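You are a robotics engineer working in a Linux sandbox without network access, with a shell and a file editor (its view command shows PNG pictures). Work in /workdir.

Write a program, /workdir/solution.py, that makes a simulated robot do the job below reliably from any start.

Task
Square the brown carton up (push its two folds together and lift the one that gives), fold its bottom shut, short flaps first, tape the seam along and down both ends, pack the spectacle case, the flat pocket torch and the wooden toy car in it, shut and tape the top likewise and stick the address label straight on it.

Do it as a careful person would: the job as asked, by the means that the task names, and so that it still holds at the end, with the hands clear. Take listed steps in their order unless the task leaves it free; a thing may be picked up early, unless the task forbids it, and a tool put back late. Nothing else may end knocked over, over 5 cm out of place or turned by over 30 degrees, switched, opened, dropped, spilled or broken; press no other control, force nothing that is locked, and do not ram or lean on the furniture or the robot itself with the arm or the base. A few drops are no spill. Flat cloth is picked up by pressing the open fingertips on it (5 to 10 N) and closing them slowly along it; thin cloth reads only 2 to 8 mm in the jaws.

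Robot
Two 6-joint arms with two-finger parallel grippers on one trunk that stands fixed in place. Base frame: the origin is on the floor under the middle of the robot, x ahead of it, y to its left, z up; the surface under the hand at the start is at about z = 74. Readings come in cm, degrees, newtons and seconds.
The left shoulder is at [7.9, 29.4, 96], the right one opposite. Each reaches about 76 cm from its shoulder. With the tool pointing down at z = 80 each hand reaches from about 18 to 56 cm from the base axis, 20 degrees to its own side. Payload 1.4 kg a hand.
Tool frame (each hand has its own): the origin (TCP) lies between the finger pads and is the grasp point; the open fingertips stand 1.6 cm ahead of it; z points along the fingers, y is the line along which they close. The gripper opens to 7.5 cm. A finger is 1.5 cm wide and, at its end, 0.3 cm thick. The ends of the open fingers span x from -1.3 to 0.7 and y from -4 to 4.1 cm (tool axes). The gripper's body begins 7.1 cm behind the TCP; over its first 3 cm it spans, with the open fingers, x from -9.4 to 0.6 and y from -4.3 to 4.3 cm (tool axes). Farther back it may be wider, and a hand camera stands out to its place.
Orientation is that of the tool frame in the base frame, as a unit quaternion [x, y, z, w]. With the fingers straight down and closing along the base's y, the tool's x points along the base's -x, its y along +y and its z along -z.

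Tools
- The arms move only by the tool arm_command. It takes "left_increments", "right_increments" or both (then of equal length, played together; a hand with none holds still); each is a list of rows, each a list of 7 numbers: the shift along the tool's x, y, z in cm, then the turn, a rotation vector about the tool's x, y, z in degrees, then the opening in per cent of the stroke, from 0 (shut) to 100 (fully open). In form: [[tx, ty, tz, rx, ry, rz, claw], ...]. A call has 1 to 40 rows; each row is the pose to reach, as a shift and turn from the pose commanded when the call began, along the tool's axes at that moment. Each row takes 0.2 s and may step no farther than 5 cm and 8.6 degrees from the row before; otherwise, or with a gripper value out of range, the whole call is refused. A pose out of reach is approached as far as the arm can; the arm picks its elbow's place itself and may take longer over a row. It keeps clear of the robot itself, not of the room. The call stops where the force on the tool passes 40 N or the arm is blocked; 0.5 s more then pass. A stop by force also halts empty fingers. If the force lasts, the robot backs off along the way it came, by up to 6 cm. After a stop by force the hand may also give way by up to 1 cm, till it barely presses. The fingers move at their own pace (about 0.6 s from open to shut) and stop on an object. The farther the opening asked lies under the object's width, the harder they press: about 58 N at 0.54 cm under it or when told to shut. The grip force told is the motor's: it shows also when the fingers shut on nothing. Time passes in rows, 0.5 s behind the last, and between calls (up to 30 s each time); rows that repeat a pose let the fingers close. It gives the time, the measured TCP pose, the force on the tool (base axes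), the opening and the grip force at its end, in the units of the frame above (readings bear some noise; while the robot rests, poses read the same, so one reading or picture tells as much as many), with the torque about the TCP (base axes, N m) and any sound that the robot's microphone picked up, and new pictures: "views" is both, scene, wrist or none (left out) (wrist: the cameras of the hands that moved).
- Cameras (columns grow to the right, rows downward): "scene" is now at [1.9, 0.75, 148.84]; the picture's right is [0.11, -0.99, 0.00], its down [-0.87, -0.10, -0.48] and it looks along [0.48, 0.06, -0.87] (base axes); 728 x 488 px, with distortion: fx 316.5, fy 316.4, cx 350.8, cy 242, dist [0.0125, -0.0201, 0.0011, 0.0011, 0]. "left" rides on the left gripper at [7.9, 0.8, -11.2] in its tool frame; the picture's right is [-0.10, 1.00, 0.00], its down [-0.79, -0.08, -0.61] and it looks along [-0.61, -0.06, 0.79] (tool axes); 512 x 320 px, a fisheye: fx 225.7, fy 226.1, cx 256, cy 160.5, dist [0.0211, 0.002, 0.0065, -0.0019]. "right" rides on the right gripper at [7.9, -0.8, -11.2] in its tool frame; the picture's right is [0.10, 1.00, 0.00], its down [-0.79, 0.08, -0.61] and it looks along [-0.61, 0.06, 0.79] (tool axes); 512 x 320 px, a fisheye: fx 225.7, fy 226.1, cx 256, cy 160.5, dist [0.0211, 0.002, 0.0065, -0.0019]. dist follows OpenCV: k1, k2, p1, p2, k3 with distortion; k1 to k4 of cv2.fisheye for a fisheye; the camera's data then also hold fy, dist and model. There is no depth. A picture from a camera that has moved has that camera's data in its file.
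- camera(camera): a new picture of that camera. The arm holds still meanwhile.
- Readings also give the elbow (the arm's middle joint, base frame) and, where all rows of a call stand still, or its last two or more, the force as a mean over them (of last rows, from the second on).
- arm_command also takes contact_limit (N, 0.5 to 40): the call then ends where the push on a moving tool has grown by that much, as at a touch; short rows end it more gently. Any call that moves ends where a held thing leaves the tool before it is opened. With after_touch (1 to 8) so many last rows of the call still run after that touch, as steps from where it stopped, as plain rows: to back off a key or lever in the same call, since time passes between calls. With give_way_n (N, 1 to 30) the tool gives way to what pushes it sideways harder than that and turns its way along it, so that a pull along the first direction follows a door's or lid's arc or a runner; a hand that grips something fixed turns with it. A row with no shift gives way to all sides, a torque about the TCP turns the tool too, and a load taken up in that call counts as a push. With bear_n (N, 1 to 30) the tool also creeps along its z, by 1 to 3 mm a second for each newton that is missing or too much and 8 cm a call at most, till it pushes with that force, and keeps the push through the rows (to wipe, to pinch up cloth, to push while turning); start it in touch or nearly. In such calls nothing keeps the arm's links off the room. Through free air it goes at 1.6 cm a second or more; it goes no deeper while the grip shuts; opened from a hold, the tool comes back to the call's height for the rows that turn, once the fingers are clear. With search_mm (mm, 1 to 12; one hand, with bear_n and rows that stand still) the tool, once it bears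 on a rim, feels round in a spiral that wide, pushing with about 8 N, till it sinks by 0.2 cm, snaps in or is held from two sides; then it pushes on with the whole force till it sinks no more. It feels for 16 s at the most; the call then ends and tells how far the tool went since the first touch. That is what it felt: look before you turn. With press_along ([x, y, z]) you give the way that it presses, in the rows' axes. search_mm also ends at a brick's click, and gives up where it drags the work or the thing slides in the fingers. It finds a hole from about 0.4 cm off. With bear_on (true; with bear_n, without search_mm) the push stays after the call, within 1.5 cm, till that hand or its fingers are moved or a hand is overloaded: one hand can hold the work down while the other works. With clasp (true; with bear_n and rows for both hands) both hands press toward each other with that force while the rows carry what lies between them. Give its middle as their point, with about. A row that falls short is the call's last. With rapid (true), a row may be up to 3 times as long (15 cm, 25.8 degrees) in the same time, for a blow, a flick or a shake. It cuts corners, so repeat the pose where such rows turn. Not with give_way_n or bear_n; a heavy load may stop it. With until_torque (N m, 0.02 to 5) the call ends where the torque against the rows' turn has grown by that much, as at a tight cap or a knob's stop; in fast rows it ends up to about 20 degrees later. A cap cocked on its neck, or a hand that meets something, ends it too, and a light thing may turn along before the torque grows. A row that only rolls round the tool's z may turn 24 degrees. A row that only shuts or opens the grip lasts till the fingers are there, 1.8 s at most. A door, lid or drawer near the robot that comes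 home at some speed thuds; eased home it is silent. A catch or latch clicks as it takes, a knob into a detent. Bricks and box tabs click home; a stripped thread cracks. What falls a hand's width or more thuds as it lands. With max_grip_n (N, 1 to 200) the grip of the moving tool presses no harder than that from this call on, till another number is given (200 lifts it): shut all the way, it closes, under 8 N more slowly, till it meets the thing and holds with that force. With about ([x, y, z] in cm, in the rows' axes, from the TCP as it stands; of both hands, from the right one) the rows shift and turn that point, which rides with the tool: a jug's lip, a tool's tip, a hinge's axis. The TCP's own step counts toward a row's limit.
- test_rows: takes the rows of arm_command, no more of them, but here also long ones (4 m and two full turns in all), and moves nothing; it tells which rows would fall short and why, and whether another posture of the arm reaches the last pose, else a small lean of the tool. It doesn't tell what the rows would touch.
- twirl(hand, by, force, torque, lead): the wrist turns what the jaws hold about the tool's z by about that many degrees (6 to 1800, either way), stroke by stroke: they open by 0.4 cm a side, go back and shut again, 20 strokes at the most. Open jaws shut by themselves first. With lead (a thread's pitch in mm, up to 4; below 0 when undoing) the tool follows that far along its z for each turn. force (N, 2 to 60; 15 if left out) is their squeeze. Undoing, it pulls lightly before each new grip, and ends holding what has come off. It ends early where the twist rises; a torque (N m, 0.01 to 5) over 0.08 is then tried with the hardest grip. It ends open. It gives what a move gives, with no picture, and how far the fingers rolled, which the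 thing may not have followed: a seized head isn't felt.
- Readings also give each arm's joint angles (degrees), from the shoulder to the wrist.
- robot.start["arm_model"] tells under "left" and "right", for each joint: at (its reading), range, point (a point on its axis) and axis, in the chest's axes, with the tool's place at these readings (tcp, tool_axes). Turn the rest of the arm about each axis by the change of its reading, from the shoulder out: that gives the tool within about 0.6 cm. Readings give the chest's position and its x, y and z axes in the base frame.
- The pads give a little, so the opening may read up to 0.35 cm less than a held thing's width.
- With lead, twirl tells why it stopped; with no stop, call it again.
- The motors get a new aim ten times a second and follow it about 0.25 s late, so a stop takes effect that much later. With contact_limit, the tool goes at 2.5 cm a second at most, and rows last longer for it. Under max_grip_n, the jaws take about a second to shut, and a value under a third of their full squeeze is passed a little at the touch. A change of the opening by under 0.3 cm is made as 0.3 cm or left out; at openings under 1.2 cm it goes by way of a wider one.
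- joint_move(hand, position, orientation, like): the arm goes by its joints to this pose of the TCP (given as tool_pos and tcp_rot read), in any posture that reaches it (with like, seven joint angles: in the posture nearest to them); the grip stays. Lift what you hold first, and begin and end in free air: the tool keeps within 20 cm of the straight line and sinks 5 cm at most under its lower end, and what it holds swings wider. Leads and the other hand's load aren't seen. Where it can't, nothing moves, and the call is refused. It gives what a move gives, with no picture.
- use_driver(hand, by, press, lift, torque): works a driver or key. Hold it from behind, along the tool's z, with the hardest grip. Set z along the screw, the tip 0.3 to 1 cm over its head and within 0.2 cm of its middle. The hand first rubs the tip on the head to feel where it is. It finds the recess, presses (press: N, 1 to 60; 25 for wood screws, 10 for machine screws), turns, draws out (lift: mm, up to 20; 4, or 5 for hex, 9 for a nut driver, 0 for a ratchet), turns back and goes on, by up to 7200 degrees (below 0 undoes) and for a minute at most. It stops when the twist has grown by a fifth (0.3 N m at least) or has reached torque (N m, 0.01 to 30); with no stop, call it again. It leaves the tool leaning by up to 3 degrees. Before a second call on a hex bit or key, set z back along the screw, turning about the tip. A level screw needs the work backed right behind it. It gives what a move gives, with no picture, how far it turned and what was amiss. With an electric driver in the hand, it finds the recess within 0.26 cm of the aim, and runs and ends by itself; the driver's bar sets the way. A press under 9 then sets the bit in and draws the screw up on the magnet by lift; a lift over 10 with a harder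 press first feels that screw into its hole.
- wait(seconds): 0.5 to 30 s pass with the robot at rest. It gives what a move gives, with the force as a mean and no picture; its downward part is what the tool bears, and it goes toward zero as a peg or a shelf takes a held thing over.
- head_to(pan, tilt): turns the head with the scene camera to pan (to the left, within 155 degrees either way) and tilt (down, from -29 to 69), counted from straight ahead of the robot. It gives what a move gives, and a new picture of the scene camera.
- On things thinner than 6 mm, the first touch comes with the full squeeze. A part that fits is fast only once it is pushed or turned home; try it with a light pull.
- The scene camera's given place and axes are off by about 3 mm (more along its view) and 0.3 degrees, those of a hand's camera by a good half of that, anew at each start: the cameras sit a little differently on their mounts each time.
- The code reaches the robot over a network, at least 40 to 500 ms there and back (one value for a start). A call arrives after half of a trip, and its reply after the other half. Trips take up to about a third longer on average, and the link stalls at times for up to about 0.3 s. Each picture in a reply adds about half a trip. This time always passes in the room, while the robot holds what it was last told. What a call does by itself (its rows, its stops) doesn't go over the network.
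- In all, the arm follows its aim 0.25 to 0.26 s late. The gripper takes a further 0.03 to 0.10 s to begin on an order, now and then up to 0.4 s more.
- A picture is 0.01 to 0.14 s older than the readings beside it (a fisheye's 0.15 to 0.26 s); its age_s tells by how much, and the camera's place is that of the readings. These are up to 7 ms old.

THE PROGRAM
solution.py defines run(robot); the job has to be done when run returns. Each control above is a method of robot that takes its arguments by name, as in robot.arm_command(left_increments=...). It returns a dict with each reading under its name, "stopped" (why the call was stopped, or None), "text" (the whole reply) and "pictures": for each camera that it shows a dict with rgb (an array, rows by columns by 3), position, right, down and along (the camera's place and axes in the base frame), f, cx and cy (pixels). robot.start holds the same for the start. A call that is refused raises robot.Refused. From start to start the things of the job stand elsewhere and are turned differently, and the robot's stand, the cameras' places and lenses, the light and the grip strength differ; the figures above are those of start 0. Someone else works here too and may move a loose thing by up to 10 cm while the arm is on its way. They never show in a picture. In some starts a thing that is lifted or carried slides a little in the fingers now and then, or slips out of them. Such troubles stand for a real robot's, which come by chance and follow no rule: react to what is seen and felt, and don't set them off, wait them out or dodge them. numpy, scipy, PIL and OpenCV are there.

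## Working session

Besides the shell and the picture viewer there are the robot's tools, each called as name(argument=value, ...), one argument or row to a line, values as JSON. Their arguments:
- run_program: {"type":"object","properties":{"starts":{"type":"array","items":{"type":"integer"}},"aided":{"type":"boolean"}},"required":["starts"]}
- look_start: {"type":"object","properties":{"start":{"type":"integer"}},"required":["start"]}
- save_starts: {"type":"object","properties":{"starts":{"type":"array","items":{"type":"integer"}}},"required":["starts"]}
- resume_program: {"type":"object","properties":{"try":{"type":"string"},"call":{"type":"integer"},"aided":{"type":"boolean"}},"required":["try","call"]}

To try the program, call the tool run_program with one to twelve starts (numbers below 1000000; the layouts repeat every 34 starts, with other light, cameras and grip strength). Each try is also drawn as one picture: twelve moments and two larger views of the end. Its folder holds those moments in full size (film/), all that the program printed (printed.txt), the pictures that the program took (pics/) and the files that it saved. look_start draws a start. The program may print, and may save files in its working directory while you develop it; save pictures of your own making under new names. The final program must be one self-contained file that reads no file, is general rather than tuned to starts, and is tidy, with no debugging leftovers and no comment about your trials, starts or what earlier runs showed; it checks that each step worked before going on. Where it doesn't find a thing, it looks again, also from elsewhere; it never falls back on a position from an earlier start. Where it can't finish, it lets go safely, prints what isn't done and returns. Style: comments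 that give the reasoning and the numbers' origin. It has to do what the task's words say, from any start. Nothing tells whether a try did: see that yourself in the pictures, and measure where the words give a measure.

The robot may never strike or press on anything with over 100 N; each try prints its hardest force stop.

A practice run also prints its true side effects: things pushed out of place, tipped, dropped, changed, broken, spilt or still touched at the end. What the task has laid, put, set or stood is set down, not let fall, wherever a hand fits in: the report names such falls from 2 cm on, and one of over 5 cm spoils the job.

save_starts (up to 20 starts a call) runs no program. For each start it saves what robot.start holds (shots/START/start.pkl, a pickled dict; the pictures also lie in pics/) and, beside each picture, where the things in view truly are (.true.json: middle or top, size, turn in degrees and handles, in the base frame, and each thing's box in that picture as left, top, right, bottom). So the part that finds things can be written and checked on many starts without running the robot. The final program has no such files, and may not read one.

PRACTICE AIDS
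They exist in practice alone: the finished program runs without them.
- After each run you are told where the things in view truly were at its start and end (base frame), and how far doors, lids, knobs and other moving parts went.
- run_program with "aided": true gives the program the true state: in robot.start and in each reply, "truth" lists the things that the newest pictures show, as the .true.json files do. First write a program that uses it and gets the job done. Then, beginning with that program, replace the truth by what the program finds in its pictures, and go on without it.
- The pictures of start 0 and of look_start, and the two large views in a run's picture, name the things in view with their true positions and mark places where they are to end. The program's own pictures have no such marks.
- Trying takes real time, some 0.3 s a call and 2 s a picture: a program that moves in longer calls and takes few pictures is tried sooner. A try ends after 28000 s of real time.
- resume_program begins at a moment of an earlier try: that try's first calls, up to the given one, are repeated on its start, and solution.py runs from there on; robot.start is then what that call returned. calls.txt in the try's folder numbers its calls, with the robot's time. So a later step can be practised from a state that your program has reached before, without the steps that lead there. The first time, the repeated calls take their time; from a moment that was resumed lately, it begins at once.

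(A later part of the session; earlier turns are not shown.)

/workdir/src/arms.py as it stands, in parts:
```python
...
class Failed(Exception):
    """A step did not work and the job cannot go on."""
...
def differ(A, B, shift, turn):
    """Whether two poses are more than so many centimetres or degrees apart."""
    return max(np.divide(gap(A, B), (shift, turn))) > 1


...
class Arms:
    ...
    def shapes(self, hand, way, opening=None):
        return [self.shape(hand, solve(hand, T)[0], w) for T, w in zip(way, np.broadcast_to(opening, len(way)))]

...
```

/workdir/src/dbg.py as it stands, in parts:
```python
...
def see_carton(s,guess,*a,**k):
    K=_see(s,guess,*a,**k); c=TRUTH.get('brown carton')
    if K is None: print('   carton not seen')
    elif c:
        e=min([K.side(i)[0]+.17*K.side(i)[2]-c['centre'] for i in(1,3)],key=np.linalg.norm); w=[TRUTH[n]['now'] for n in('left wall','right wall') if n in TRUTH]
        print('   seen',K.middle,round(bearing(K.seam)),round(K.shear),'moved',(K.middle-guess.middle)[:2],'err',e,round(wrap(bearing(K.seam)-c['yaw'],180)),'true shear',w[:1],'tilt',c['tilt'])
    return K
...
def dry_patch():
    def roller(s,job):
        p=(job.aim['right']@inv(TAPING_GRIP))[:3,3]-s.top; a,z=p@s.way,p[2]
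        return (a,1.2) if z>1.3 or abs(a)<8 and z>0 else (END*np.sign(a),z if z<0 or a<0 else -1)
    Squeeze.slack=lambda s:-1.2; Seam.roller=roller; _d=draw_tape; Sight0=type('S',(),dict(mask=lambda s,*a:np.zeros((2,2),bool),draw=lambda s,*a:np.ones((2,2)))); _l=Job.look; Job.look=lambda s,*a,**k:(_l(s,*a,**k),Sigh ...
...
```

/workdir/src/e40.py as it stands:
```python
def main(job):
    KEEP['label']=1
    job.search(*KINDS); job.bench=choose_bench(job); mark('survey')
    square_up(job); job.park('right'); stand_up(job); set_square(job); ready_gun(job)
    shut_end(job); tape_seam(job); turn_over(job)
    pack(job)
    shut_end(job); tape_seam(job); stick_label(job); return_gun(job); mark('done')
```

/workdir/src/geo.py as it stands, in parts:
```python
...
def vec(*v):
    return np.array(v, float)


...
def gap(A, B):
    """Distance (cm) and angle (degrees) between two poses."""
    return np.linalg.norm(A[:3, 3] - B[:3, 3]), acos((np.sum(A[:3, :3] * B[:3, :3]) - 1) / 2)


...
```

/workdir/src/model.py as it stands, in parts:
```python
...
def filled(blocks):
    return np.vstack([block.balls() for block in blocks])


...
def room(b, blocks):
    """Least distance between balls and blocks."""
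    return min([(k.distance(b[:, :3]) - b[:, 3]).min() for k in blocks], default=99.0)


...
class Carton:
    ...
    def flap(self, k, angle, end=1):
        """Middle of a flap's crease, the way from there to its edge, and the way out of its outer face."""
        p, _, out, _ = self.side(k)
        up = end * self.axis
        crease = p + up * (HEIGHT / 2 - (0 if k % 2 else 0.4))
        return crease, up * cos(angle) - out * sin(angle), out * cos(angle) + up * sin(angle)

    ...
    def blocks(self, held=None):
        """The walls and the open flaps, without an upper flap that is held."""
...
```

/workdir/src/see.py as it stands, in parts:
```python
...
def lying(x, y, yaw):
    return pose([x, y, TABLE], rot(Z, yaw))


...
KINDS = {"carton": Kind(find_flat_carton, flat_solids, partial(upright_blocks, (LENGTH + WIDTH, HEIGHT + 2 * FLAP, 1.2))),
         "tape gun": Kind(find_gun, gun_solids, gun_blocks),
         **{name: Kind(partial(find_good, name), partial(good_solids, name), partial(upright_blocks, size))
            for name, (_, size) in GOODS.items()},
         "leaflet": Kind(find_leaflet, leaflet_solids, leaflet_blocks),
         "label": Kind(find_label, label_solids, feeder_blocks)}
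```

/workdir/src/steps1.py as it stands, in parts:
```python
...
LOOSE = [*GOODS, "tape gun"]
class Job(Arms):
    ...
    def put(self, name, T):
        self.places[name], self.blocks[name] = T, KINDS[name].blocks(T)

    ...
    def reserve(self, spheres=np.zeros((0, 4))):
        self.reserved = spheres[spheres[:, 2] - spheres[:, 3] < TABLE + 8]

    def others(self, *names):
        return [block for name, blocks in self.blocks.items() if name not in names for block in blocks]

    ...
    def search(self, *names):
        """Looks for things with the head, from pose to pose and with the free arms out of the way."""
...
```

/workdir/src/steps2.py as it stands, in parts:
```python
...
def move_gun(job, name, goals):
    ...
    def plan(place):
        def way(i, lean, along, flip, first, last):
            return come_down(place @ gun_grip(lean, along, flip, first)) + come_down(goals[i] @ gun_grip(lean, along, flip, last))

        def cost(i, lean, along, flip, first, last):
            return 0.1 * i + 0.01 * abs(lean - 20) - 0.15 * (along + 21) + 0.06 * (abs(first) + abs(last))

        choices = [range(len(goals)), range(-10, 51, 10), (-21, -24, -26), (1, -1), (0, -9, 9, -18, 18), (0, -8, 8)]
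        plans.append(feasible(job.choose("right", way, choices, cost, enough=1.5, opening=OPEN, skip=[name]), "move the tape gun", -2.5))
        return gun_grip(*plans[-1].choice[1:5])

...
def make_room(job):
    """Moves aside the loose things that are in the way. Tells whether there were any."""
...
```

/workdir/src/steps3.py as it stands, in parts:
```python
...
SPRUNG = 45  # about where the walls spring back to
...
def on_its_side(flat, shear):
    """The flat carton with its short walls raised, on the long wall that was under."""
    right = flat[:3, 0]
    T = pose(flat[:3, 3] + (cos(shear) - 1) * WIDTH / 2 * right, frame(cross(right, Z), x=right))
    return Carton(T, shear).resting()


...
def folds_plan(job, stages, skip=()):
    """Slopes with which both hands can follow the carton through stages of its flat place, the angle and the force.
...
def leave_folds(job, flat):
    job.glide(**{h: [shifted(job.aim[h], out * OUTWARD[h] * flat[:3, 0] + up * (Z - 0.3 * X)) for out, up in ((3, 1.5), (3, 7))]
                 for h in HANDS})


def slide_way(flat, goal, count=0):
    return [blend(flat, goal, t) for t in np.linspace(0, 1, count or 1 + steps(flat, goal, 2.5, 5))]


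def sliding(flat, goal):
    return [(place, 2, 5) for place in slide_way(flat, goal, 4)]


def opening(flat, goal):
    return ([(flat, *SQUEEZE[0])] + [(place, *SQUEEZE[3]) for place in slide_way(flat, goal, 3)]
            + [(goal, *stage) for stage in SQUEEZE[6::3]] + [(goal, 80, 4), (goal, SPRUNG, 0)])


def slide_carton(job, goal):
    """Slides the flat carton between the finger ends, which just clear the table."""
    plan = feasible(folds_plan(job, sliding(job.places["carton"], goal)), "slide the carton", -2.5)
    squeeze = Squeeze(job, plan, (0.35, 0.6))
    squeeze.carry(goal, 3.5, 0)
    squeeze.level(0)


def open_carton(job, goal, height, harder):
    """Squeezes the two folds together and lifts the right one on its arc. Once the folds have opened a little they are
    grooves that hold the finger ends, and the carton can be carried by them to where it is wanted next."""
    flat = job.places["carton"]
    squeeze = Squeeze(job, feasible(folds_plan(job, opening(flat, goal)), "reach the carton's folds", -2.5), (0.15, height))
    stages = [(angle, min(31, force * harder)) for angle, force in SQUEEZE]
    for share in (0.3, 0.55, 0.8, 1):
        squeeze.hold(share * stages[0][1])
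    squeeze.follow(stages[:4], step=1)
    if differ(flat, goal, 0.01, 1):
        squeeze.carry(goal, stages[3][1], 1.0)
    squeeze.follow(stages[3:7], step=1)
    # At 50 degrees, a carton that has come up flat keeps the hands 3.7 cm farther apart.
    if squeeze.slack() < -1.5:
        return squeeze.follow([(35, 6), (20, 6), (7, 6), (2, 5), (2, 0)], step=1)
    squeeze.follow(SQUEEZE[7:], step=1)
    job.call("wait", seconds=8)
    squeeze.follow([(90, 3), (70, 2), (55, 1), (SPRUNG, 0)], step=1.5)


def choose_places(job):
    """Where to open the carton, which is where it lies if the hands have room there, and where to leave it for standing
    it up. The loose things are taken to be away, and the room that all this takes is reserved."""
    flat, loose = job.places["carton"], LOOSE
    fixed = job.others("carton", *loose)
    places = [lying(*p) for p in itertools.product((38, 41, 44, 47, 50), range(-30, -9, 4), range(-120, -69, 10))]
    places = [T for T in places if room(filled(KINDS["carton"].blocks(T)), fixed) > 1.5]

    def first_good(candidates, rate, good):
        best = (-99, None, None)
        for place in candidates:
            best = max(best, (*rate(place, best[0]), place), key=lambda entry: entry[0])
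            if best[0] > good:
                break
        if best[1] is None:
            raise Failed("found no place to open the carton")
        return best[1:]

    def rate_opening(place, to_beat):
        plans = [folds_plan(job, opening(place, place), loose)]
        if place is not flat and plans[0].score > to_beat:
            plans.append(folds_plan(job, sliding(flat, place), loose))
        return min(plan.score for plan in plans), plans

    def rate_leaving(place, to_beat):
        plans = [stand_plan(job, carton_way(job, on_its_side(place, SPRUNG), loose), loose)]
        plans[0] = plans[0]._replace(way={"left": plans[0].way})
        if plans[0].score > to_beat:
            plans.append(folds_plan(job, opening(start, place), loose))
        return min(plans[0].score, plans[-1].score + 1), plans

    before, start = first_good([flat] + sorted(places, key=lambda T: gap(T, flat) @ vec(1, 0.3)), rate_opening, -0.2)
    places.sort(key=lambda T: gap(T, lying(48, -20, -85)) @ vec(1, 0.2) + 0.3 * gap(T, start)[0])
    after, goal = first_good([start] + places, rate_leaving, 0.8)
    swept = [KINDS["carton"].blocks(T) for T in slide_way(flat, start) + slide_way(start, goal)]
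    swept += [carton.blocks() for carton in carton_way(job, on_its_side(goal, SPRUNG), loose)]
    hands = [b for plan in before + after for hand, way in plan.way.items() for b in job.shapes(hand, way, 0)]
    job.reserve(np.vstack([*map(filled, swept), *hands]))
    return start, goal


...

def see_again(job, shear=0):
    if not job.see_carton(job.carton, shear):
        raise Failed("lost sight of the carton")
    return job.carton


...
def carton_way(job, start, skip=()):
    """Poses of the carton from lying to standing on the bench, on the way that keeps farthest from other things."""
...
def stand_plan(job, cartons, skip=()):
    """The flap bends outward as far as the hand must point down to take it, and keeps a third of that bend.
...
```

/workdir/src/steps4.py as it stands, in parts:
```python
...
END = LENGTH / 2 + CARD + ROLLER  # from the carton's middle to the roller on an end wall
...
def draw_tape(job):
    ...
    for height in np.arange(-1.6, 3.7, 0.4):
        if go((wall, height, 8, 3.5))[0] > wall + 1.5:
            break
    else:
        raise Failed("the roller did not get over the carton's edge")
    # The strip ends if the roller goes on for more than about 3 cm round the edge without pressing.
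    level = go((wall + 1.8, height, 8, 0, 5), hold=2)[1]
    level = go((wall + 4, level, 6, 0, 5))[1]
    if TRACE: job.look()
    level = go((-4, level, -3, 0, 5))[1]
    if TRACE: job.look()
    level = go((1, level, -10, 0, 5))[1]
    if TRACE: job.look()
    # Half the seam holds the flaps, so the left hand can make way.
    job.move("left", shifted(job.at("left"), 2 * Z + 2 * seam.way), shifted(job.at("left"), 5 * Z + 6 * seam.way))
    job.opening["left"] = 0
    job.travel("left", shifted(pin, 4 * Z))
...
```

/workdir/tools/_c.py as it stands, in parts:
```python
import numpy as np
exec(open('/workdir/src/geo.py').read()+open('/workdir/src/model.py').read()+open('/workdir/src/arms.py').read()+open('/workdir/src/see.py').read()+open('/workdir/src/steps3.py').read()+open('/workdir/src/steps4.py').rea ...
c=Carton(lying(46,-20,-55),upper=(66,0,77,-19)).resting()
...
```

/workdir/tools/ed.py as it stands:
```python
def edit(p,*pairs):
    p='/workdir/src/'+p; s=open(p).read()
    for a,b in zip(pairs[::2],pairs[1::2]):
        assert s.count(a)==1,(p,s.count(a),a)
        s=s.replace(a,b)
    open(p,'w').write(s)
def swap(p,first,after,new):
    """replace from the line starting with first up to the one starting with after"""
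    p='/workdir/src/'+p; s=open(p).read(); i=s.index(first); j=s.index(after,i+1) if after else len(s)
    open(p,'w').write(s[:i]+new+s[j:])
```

```bash
cd /workdir && cat > /tmp/ed1.py <<'E'
exec(open('/workdir/tools/ed.py').read())
swap('steps3.py','def choose_places','def see_again','''def choose_places(job):
    """Where to leave the opened carton for standing it up, and whether to slide it there before opening it.

    The nearer it has to lie to the robot, the more it must be turned to the left hand, which takes it by a flap.
    The loose things are taken to be away, and the room that all this takes is reserved.
    """
    flat, fixed = job.places["carton"], job.others("carton", *LOOSE)
    places = [lying(x, y, yaw) for x, y, yaw in itertools.product(range(35, 51, 3), range(-34, -5, 4), range(-130, -69, 10))
              if yaw < -100 + 4 * (x - 39)]
    places = [T for T in places if room(filled(KINDS["carton"].blocks(T)), fixed) > 1.5]
    places.sort(key=lambda T: 0.3 * gap(T, flat) @ vec(1, 0.3) + min(gap(T, lying(*p)) @ vec(1, 0.3) for p in ((48, -20, -85), (41, -30, -120))))
    best = (-99, None)
    for goal in [flat] + places:
        cartons = carton_way(job, on_its_side(goal, SPRUNG), LOOSE)
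        stand = stand_plan(job, cartons, LOOSE)
        for slide in (False, True)[:1 + (goal is not flat)]:
            score, ways = stand.score + 0.5, [("left", stand.way)]
            for stages in [opening(goal, goal), sliding(flat, goal)] if slide else [opening(flat, goal)]:
                if score > best[0]:
                    plan = folds_plan(job, stages, LOOSE)
                    score, ways = min(score, plan.score + 1 - 0.6 * slide), ways + list((plan.way or {}).items())
            if score > best[0]:
                best = (score, goal, slide, cartons, ways)
            if best[0] > 0.8:
                break
        if best[0] > 0.8:
            break
    if best[1] is None:
        raise Failed("found no place to open the carton")
    _, goal, slide, cartons, ways = best
    swept = [KINDS["carton"].blocks(T) for T in slide_way(flat, goal)] + [carton.blocks() for carton in cartons]
    job.reserve(np.vstack([*map(filled, swept), *(b for hand, way in ways for b in job.shapes(hand, way, 0))]))
    return goal, slide


def square_up(job):
    """From try to try, the right hand meets its fold at another height and the squeeze gets harder."""
    tries = [(0.9, 1), (1.1, 1.15), (0.75, 1.3), (1.0, 1.3), (1.25, 1.3), (0.6, 1.3), (0.9, 1.3)]
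    planned_for = None
    for _ in range(16):
        if planned_for is None or differ(job.places["carton"], planned_for, 1, 3):
            planned_for, (goal, slide) = job.places["carton"], choose_places(job)
        if make_room(job):
            continue
        try:
            if slide:
                slide_carton(job, goal)
            elif tries:
                open_carton(job, goal, *tries.pop(0))
            else:
                break
        except Missed:
            job.search("carton", *LOOSE)
            continue
        except Stopped:
            pass
        flat = job.places["carton"]
        leave_folds(job, flat)
        if job.see_carton(on_its_side(flat, 25), shear=23) and job.carton.shear > 18:
            return job.reserve()
        job.put("carton", flat)
        job.search("carton")
    raise Failed("the carton did not open")


''')
edit('steps3.py','if differ(flat, goal, 0.01, 1):\n        squeeze.carry','if differ(flat, goal, 1, 3):\n        squeeze.carry')
edit('steps2.py','(0, -9, 9, -18, 18), (0, -8, 8)]','(0, -9, 9, -18, 18, -28), (0, -8, 8)]')
edit('dbg.py',"return (a,1.2) if z>1.3 or abs(a)<8 and z>0 else (END*np.sign(a),z if z<0 or a<0 else -1)","return (END,-1) if a>10 and z>0 else (a,1.2) if z>1.3 or abs(a)<10 and z>0 else (END*np.sign(a),z)")
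E
./py /tmp/ed1.py; ./build e46 >/dev/null; time LIM=0 ./py tools/dry.py -h 2>&1 | cut -c1-2600
```

```text
0: cpu 0 46 -23 -57 moves 0 | 1: cpu 0 46 -23 -57 moves 0 | 2: cpu 0 46 -23 -57 moves 0 | 3: cpu 0 46 -23 -57 moves 0 | 4: cpu 0 46 -23 -57 moves 0 | 5: cpu 0 46 -23 -57 moves 0 | 6: cpu 0 46 -23 -57 moves 0 | 7: cpu 0 46 -23 -57 moves 0 | 8: cpu 0 47 -23 -56 moves 0 | 9: cpu 0 41 -25 -60 moves 0 | 10: cpu 0 46 -23 -57 moves 0 | 11: cpu 0 46 -23 -57 moves 0 | 12: cpu 0 38 -26 -63 moves 0 | 13: cpu 0 46 -23 -57 moves 0 | 14: cpu 0 47 -23 -56 moves 0 | 15: cpu 0 46 -23 -57 moves 0 | 16: cpu 0 46 -23 -57 moves 0 | 17: cpu 0 46 -23 -57 moves 0 | 18: cpu 0 47 -23 -56 moves 0 | 19: cpu 0 46 -23 -57 moves 0 | 20: cpu 0 46 -23 -57 moves 0 | 21: cpu 0 46 -23 -57 moves 0 | 22: cpu 0 43 -24 -59 moves 0 | 23: cpu 0 46 -23 -57 moves 0 | 24: cpu 0 46 -23 -57 moves 0 | 25: cpu 0 42 -25 -60 moves 0 | 26: cpu 0 46 -23 -57 moves 0 | 27: cpu 0 46 -23 -57 moves 0 | 28: cpu 0 45 -23 -58 moves 0 | 29: cpu 0 46 -23 -57 moves 0 | 30: cpu 0 46 -23 -57 moves 0 | 31: cpu 0 44 -24 -58 moves 0 | 32: cpu 0 46 -23 -57 moves 0 | 33: cpu 0 43 -24 -59 moves 0
FAILED TypeError("can't multiply sequence by non-int of type 'float'") e_up:1577', 'choose_places:1546', '<lambda>:1546'] => 0 1 2 3 4 5 6 7 (+26)
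real	0m3.399s
user	0m6.207s
sys	0m0.151s
```

```bash
cd /workdir && cat > /tmp/ed1.py <<'E'
exec(open('/workdir/tools/ed.py').read())
edit('steps3.py','''    places.sort(key=lambda T: 0.3 * gap(T, flat) @ vec(1, 0.3) + min(gap(T, lying(*p)) @ vec(1, 0.3) for p in ((48, -20, -85), (41, -30, -120))))
''','''    best_for_the_hand = lying(48, -20, -85), lying(41, -30, -120)
    places.sort(key=lambda T: min((0.3 * vec(*gap(T, flat)) + gap(T, good)) @ vec(1, 0.3) for good in best_for_the_hand))
''')
E
./py /tmp/ed1.py; ./build e46 >/dev/null; time LIM=0 ./py tools/dry.py -h 2>&1 | sed 's/ 46 -23 -57//g; s/moves /m/g' | cut -c1-2600
```

```text
0: cpu 3 m2 open 37 -19 -89 -> 41 -30 -119 | 1: cpu 7 m2 open 50 -17 -82 -> 41 -30 -119 | 2: cpu 44 m2 slid 47 -34 -110 open 47 -34 -110 | 3: cpu 3 m0 open 46 -24 -89 -> 41 -30 -119 | 4: cpu 3 m1 open 37 -29 -87 -> 41 -30 -119 | 5: cpu 3 m2 open 52 -24 -85 | 6: cpu 28 m1 open 36 -26 -94 -> 44 -34 -110 | 7: cpu 13 m1 slid 50 -22 -100 open 50 -22 -100 | 8: cpu 2 47 -23 -56 m1 open 52 -24 -88 | 9: cpu 33 41 -25 -60 m0 open 34 -17 -87 -> 38 -26 -119 | 10: cpu 3 m1 open 50 -27 -111 | 11: cpu 3 m2 open 50 -25 -108 | 12: cpu 9 38 -26 -63 m1 open 37 -21 -73 -> 38 -10 -119 | 13: cpu 3 m2 open 52 -31 -85 | 14: cpu 3 47 -23 -56 m1 open 50 -21 -95 | 15: cpu 3 m2 open 37 -31 -109 -> 41 -30 -119 | 16: cpu 2 m2 open 52 -30 -101 | 17: cpu 5 m2 slid 41 -30 -120 open 41 -30 -119 | 18: cpu 2 47 -23 -56 m1 open 54 -24 -78 | 19: cpu 7 m1 open 44 -17 -62 -> 41 -30 -119 | 20: cpu 10 m1 open 50 -18 -66 -> 50 -18 -100 | 21: cpu 67 m1 slid 41 -30 -120 open 41 -30 -119 | 22: cpu 17 43 -24 -59 m1 open 35 -35 -85 -> 35 -34 -130 | 23: cpu 4 m1 slid 41 -30 -120 open 41 -30 -119 | 24: cpu 2 m1 open 52 -24 -89 | 25: cpu 37 42 -25 -60 m2 slid 44 -22 -100 open 44 -22 -100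 -> 41 -30 -119 | 26: cpu 6 m3 slid 44 -30 -120 open 44 -30 -119 | 27: cpu 3 m0 open 46 -23 -83 -> 41 -30 -119 | 28: cpu 2 45 -23 -58 m1 open 37 -17 -82 -> 41 -30 -119 | 29: cpu 5 m1 slid 41 -30 -120 open 41 -30 -119 | 30: cpu 3 m2 open 36 -31 -96 -> 41 -30 -119 | 31: cpu 16 44 -24 -58 m1 open 39 -21 -83 -> 38 -34 -130 | 32: cpu 3 m3 open 51 -30 -86 | 33: cpu 30 43 -24 -59 m2 open 34 -28 -84 -> 38 -26 -119
reach the carton's folds l label@7 r q3@6 => 6:-0.6 
stand the carton up l work6/ball23@10 => 9:-1.0 22:-1.0 
reach the carton's folds l own@0 r own@5 => 12:-1.1 
stand the carton up l own@0 => 12:-1.5 
reach the carton's folds l own@0 r reach@0 => 19:-0.1 
reach the carton's folds l label@7 r own@5 => 22:-1.1 
slide the carton l label@5 r reach@0 => 25:-1.5 
reach the carton's folds l spectacle case@1 r own@5 => 31:-0.1 
stand the carton up l work6/ball23@8 => 33:-1.0 
real	3m18.824s
user	6m17.563s
sys	0m0.503s
```

```bash
cd /workdir && sed -i 's/if TRACE: job.look()/if KEEP.get("pics"): job.look()/' src/steps4.py && sed -i 's/(0.3 \* vec(\*gap(T, flat))/(0.6 * vec(*gap(T, flat))/' src/steps3.py && sed -i "s/KEEP\['label'\]=1/KEEP['label']=1; KEEP['pics']=1/" src/e40.py && ./build e40 >/dev/null; LIM=0.1 ./py tools/dry.py -h 3 9 0 22 2>&1 | cut -c1-400; cat src/steps5.py src/steps6.py
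```

```text
3: cpu 9 46 -23 -57 moves 1 open 46 -24 -89 -> 41 -30 -119 | 9: cpu 31 41 -25 -60 moves 1 open 34 -17 -87 -> 38 -26 -119 | 0: cpu 8 46 -23 -57 moves 2 open 37 -19 -89 -> 41 -30 -119 | 22: cpu 25 43 -24 -59 moves 2 open 35 -35 -85 -> 35 -34 -130
hold the carton for the tape l mate@3 => 3:-0.6 0:-0.6 
FAILED Failed("the roller did not get to the carton's edge") ape_seam:2092', '<lambda>:2503', 'draw_tape:2062'] => 3 9 0 22 
stand the carton up l work6/ball23@10 => 9:-1.0 22:-1.0 
hold the carton for the tape l mate@4 => 9:-0.0 22:-0.2 
reach the carton's folds l label@7 r own@5 => 22:-1.1 


# ---------------------------------------------------------------- turning over
# Between two finger ends the carton swings as on an axle. This point of the end walls is about level with its centre of
# mass and nearer, so that the carton comes to hang with its far wall down once it is lifted by 5.5 cm.
AXLE, LIFT = vec(0, -4.2, -1.6), 8.0


def laid_over(carton, shift):
    """The carton after that quarter turn and a shift, seen from its open end."""
    T = turned(carton.T, carton.seam, -90, apply(carton.T, AXLE)) @ pose(0 * Z, rot(X, 180))
    return Carton(T, carton.shear, carton.lower, carton.upper).moved(shift).resting()


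def squeezing(hand, T, force, carton):
    return loaded(hand, T, (-force * OUTWARD[hand] * carton.seam, apply(T, TIP)))


def clasp_plan(job, shift, skip=()):
    """The hands only shift, for the carton slides out between finger ends that turn. They keep out of its swing."""
    carton = job.carton
    swing = Block(carton.T @ pose(AXLE + 4 * Z), (LENGTH + 2 * CARD, 28, 36))

    def way(hand, pitch, inward, roll):
        out = OUTWARD[hand] * X
        R = frame(cos(inward) * (cos(pitch) * Y - sin(pitch) * Z) - sin(inward) * out, x=-out) @ rot(Z, roll)
        T, out = carton.T @ tip_at(AXLE + out * (LENGTH / 2 + 0.9), R), OUTWARD[hand] * carton.seam
        held = [T, shifted(T, LIFT * Z), shifted(T, shift + 0.8 * Z)]
        if all(solve(hand, squeezing(hand, H, 18, carton))[1] > 2 for H in held):
            return [shifted(T, 3 * out), *held, shifted(held[-1], 4 * out + 2 * Z)]

    work = [[swing]] * 3 + [laid_over(carton, shift).blocks()] * 2
    return job.choose_both(way, [range(0, 91, 15), (25, 30, 35, 45, 60, 75), (0, 90, -90, 180)], opening=0, enough=2.5, work=work,
                           cost=lambda pitch, inward, roll: 0.01 * (75 - inward), skip=["carton", *skip])


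def choose_lying_place(job):
    """How far to shift the carton so that it can be stood up again, were the loose things away. Reserves the room."""
    loose, best = ["tape gun", *GOODS], (-99, None, None)
    for along, across in sorted(itertools.product((0, -4, 4, 8), (0, 4, 8, 12)), key=lambda p: math.dist(p, (0, 4))):
        shift = along * job.carton.seam + across * job.carton.across
        cartons = carton_way(job, laid_over(job.carton, shift), loose)
        spheres = np.vstack([filled(c.blocks()) for c in cartons[:-1]])
        score = min(room(spheres, job.others("carton", *loose) + TRUNK) - 0.5, job.inside_edge([cartons[0].middle]) - 7)
        plans = []
        for plan in (lambda: stand_plan(job, cartons, loose), lambda: clasp_plan(job, shift, loose)):
            if score > best[0]:
                plans.append(plan())
                score = min(score, plans[-1].score)
        if score > best[0]:
            ways = [("left", plans[0].way), *plans[1].way.items()]
            best = (score, shift, np.vstack([spheres, *[b for hand, way in ways for b in job.shapes(hand, way, 0)]]))
        if score > 0.5:
            break
    if best[1] is None:
        raise Failed("found no place to turn the carton over")
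    job.reserve(best[2])
    return best[1]


def lay_over(job, shift, force):
    """Lifts the carton between the hands till it has swung round, and lays it on its far wall. Tells whether it did."""
    carton, plan = job.carton, feasible(clasp_plan(job, shift), "clasp the carton", -2)
    for hand in HANDS:
        job.opening[hand] = 0
        job.travel(hand, plan.way[hand][0])
    if not still_there(job):
        return False
    stages = [(1, 0), (1, force), (1, force), (2, force), (3, force), (3, 0)]
    job.glide(**{h: [squeezing(h, plan.way[h][i], push, carton) for i, push in stages] for h in HANDS}, step=0.7)
    job.glide(**{hand: plan.way[hand][-1:] for hand in HANDS}, step=1.5)
    # Lying, the carton shows the head no more of the tape than a tail.
    sight = job.look()
    tape = sight.mask("tape") & (sight.draw([prism(carton.T, oblong(32, 36), 0, HEIGHT / 2)]) > 0)
    strip = sight.draw([prism(carton.T, oblong(LENGTH, 4.8), HEIGHT / 2, HEIGHT / 2)])
    if TRACE: print("   tape", tape.sum(), strip.sum())
    if np.count_nonzero(tape) > 0.7 * np.count_nonzero(strip):
        see_again(job)
        return False
    job.put_carton(laid_over(carton, shift))
    return True


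def turn_over(job):
    """A quarter turn between the hands, and another one by a flap."""
    for force in (18, 18, 21, 24):
        shift = choose_lying_place(job)
        make_room(job)
        if lay_over(job, shift, force):
            break
        job.park(*HANDS)
    else:
        raise Failed("the carton did not swing over")
    job.reserve()
    see_again(job)
    job.park("right")
    stand_up(job)
    steer(job, "left")
    grip = inv(job.carton.hinge(1)) @ job.aim["left"]
    job.put_carton(job.carton.folded(1, 0))
    job.move("left", job.carton.hinge(1) @ grip, step=1.2, turn=4)
    off_flap(job, "left", 1)
    job.park("left")
    see_again(job)


# ---------------------------------------------------------------- packing
def in_carton(carton, along, across, height, tilt=0.0):
    """The hand pointing down into the carton with its camera toward the left end and its finger ends at that height over
    the bottom. It is 20.2 cm long, so it fits no other way. A tilt takes the finger ends toward the far wall."""
    p = carton.middle + along * carton.seam + across * carton.across + (height - HEIGHT / 2) * Z
    return tip_at(p, rot(carton.seam, tilt) @ frame(-Z, x=-carton.seam))


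def packing_way(carton, across, height, tilt, ease):
    """The hand goes in with room on the fingers' side. Then it shifts till they touch the flap there, which leaves all
    the spare 1.8 cm to the camera, whatever the errors. Over the carton it leans as far as the arm's reach asks."""
    rim = HEIGHT + FLAP
    return [in_carton(carton, -0.5, 0, rim + 3.5, ease), in_carton(carton, -0.5, 0, rim - 4, ease / 3),
            in_carton(carton, -0.5, 0, rim - 8.5), in_carton(carton, 2.0, 0, rim - 8.5), in_carton(carton, 1.6, 0, height + 6),
            in_carton(carton, 1.4, across, height + 4.5, tilt), in_carton(carton, 1.4, across, height + 1, tilt)]


# Where each thing goes: how far from the middle toward the far wall, on how high a bed, and the hand's tilt. The hand is
# too long to reach the carton's ends, so there are two lanes only and the torch lies on the case.
PACKING = {"spectacle case": (3.7, 0, 10), "wooden toy car": (-3.7, 0, -10), "flat pocket torch": (3.4, 3.4, 3)}


def shows_inside(job, name):
    sight = job.look("right")
    mouth = prism(job.carton.T, oblong(LENGTH - 2, WIDTH - 2), -3, 0)
    return np.count_nonzero(sight.mask(GOODS[name][0]) & (sight.draw([mouth]) > 0)) > 150


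def within_reach(job, name, place):
    """Whether the right hand can take a good there from straight above, as it has to for packing."""
    return any(plan.score > 0.3 for plan in good_grips(job, name, place, "right", upright=True))


@again_if_lost
def pack_good(job, name):
    def grip(place):
        return "right", feasible(max(good_grips(job, name, place, "right", upright=True), default=Plan(-99, None, None),
                                     key=lambda plan: plan.score), "reach the " + name).way

    for _ in range(3):
        if not within_reach(job, name, job.places[name]):
            move_good(job, name, partial(within_reach, job, name))
    job.park("left")
    take_good(job, name, grip)
    across, bed, tilt = PACKING[name]
    for _ in range(4):
        plan = feasible(job.choose("right", lambda ease: packing_way(job.carton, across, bed + 1.3, tilt, ease), [range(0, 31, 6)],
                                   cost=lambda ease: 0.04 * ease, enough=2.0, opening=job.width("right"), skip=["carton"]),
                        "reach into the carton")
        job.travel("right", plan.way[0], step=3, turn=6)
        if still_there(job):
            break
    job.settle({"right": plan.way[0]}, turn=True)
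    job.move("right", *[job.ahead("right", T) for T in plan.way[1:3]], step=1.5, turn=4)
    job.move("right", *[job.ahead("right", T) for T in plan.way[3:]], step=1.2, turn=4)
    job.feel(["right"], -Z, farthest=2.2)
    job.jaws("right", job.width("right") + (1.0 if name != "wooden toy car" else 1.4), max_grip_n=200)
    job.load["right"] = job.load["right"][:0]
    job.move("right", *plan.way[-2:-4:-1], in_carton(job.carton, 1.2, 0, 11), *plan.way[1::-1], step=1.5, turn=4)
    if not shows_inside(job, name):
        raise Failed("the %s does not show in the carton" % name)


def pack(job):
    """The car may go in at any time, so it goes first if it lies at hand or where the others have to be passed on."""
    case, car, torch = PACKING
    for name in (case, torch, car):
        for blocking in (car, torch):
            if (name not in job.places or within_reach(job, name, job.places[name])
                    or moving_plan(job, name, partial(within_reach, job, name)).score > -1):
                break
            if blocking == car and car in job.places:
                pack_good(job, car)
            elif blocking == torch != name:
                move_good(job, torch, lambda place: place[1, 3] > 22)
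        if name in job.places:
            pack_good(job, name)


# ---------------------------------------------------------------- the label
LABEL_HELD = vec(-3.7, 0, 0)  # the finger ends stop 0.4 cm short of the feeder
LABEL_ASIDE = 3.6  # from the seam, so that the label lies on one flap as on the leaflet


def label_grip(flip, slant, pitch=0):
    """The jaws over and under the end of the label that juts out."""
    return tip_at(LABEL_HELD, rot(Y, pitch) @ frame(heading(slant), y=flip * Z))


def label_place(carton):
    return carton.T @ pose([0, LABEL_ASIDE, HEIGHT / 2 + CARD])


def laying(place, flip, slant, pitch):
    """The hand comes down till the label, drooping head first, has slid out flat. The lower finger stays clear of the top."""
    return [shifted(place @ label_grip(flip, slant, pitch), up * Z) for up in (10, 4, 1.0)]


def label_plan(job):
    label, place = job.places["label"], label_place(job.carton)

    def way(flip, slant, taking, pitch):
        T = label @ label_grip(flip, slant, taking)
        return [shifted(T, -4 * label[:3, 0]), shifted(T, 0.2 * Z), shifted(T, 7 * Z + label[:3, 0]), *laying(place, flip, slant, pitch)]

    return job.choose("left", way, [(1, -1), (0, -15, 15, -30, 30), (0, 10, 20, 30), (20, 26, 32)], opening=[4, 4, 0, 0, 0, 0],
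                      cost=lambda flip, slant, taking, pitch: 0.03 * (abs(slant) + taking + pitch - 20), enough=2.0,
                      skip=["label", "carton"], work=[job.blocks["label"][:1]] * 3 + [job.carton.blocks()] * 3)


def see_label(job, place):
    """Where the label lies on the carton, from its white part between the head and the end that may still be held up."""
    sight = job.look()
    white = ~grown(~grown(sight.mask("grey") & (sight.light > 0.1), 2), 2)
    score = np.where(white, 1.0, np.where(sight.mask("card", "tape"), -1.0, 0.0))
    flat = sight.draw([prism(place @ pose(5 * X), oblong(14, 18), 0, 0)]) > 0

    def solids(x, y, yaw):
        return [prism(place @ pose([x, y, 0], rot(Z, yaw)) @ pose(-0.9 * X), oblong(LABEL[0] - 1.8, LABEL[1]), 0, 0)]

    (x, y, yaw), share, against = sight.fit(score * flat, solids, [(0, y, 0) for y in (-2, 0, 2)], (1.5, 1.5, 8))
    if TRACE or KEEP.get("label"): print("   label %.1f %.1f %.1f" % (x, y, yaw), round(share, 2), round(against, 2), true_label(job))
    return place @ pose([x, y, 0], rot(Z, yaw)) if share > 0.25 and against < 0.1 else None


@again_if_missed
def lay_label(job):
    """Peels the label off its feeder and lays it on the carton, where it slides freely till it is pressed."""
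    job.search("label")
    label, plan = job.places["label"], feasible(label_plan(job), "reach the label", -2.5)
    job.opening["left"] = 4
    job.travel("left", plan.way[0])
    if job.find("label", job.look()) and differ(job.places["label"], label, 1.2, 6):
        raise Missed("the label has moved")
    job.settle({"left": plan.way[0]}, turn=True)
    job.move("left", job.ahead("left", plan.way[1]), step=1)
    job.jaws("left", 0)
    job.move("left", plan.way[2], step=0.8)
    flip, slant, _, pitch = plan.choice
    job.load["left"] = Block(inv(label_grip(flip, slant)) @ pose([1, 0, -1.5]), (9, LABEL[1], 3)).balls()
    job.travel("left", plan.way[3], step=3, turn=6)
    job.load["left"] = job.load["left"][:0]
    place = aim = label_place(see_again(job))
    for _ in range(3):
        over, near, low = laying(aim, flip, slant, pitch)
        job.move("left", job.ahead("left", near), step=1.5, turn=4)
        job.move("left", job.ahead("left", low), step=0.7)
        seen = see_label(job, place)
        if seen is None:
            job.move("left", over)
            raise Missed("the label does not show on the carton")
        if not differ(seen, place, 1.0, 1.5):
            break
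        job.move("left", job.ahead("left", near), step=1)
        aim = place @ inv(seen) @ aim
    else:
        job.move("left", job.ahead("left", laying(aim, flip, slant, pitch)[2]), step=0.7, turn=3)
    return place


def stick_label(job):
    """The right hand presses the label's head on before the left one lets go, and then rubs all of it down."""
    place = lay_label(job)
    strokes = [apply(place, [x, y, 0]) for x, y in ((3.5, 0), (-4.8, 0), (-4.8, 2.5), (4.8, 2.5), (4.8, -2.5), (-4.8, -2.5), (0, 0), (5, 0))]

    def way(*slope):
        return [pointing(p, *slope) for p in [strokes[0] + 5 * Z, *strokes]]

    mates = [job.body("left")] * 2 + job.shapes("left", [PARKED["left"]]) * (len(strokes) - 1)
    plan = feasible(job.choose("right", way, [(80, 70, 60, 50), range(-60, 101, 20), (0, 90, -90, 180)], opening=0, skip=["carton"],
                               cost=lambda pitch, azimuth, roll: 0.02 * (80 - pitch), enough=2.5, mates=mates,
                               work=[job.carton.blocks()] * len(mates)), "press the label on")
    job.opening["right"] = 0
    job.travel("right", plan.way[0])
    job.move("right", job.ahead("right", shifted(plan.way[1], 1.5 * Z)), step=1)
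    job.feel(["right"], -Z, 4, 0.25)
    job.jaws("left", 1.2)
    job.move("left", *[shifted(job.aim["left"], -back * place[:3, 0] + up * Z) for back, up in ((4, 0.4), (7, 5))], step=1)
    job.park("left")
    job.move("right", *[shifted(job.aim["right"], p - strokes[0]) for p in strokes[1:]], step=1)
    job.move("right", shifted(job.aim["right"], 6 * Z))
    job.park("right")
    place = label_place(see_again(job))
    seen = see_label(job, place)
    if seen is None or differ(seen, place, 3, 5):
        raise Failed("the label is not straight on the carton")
```

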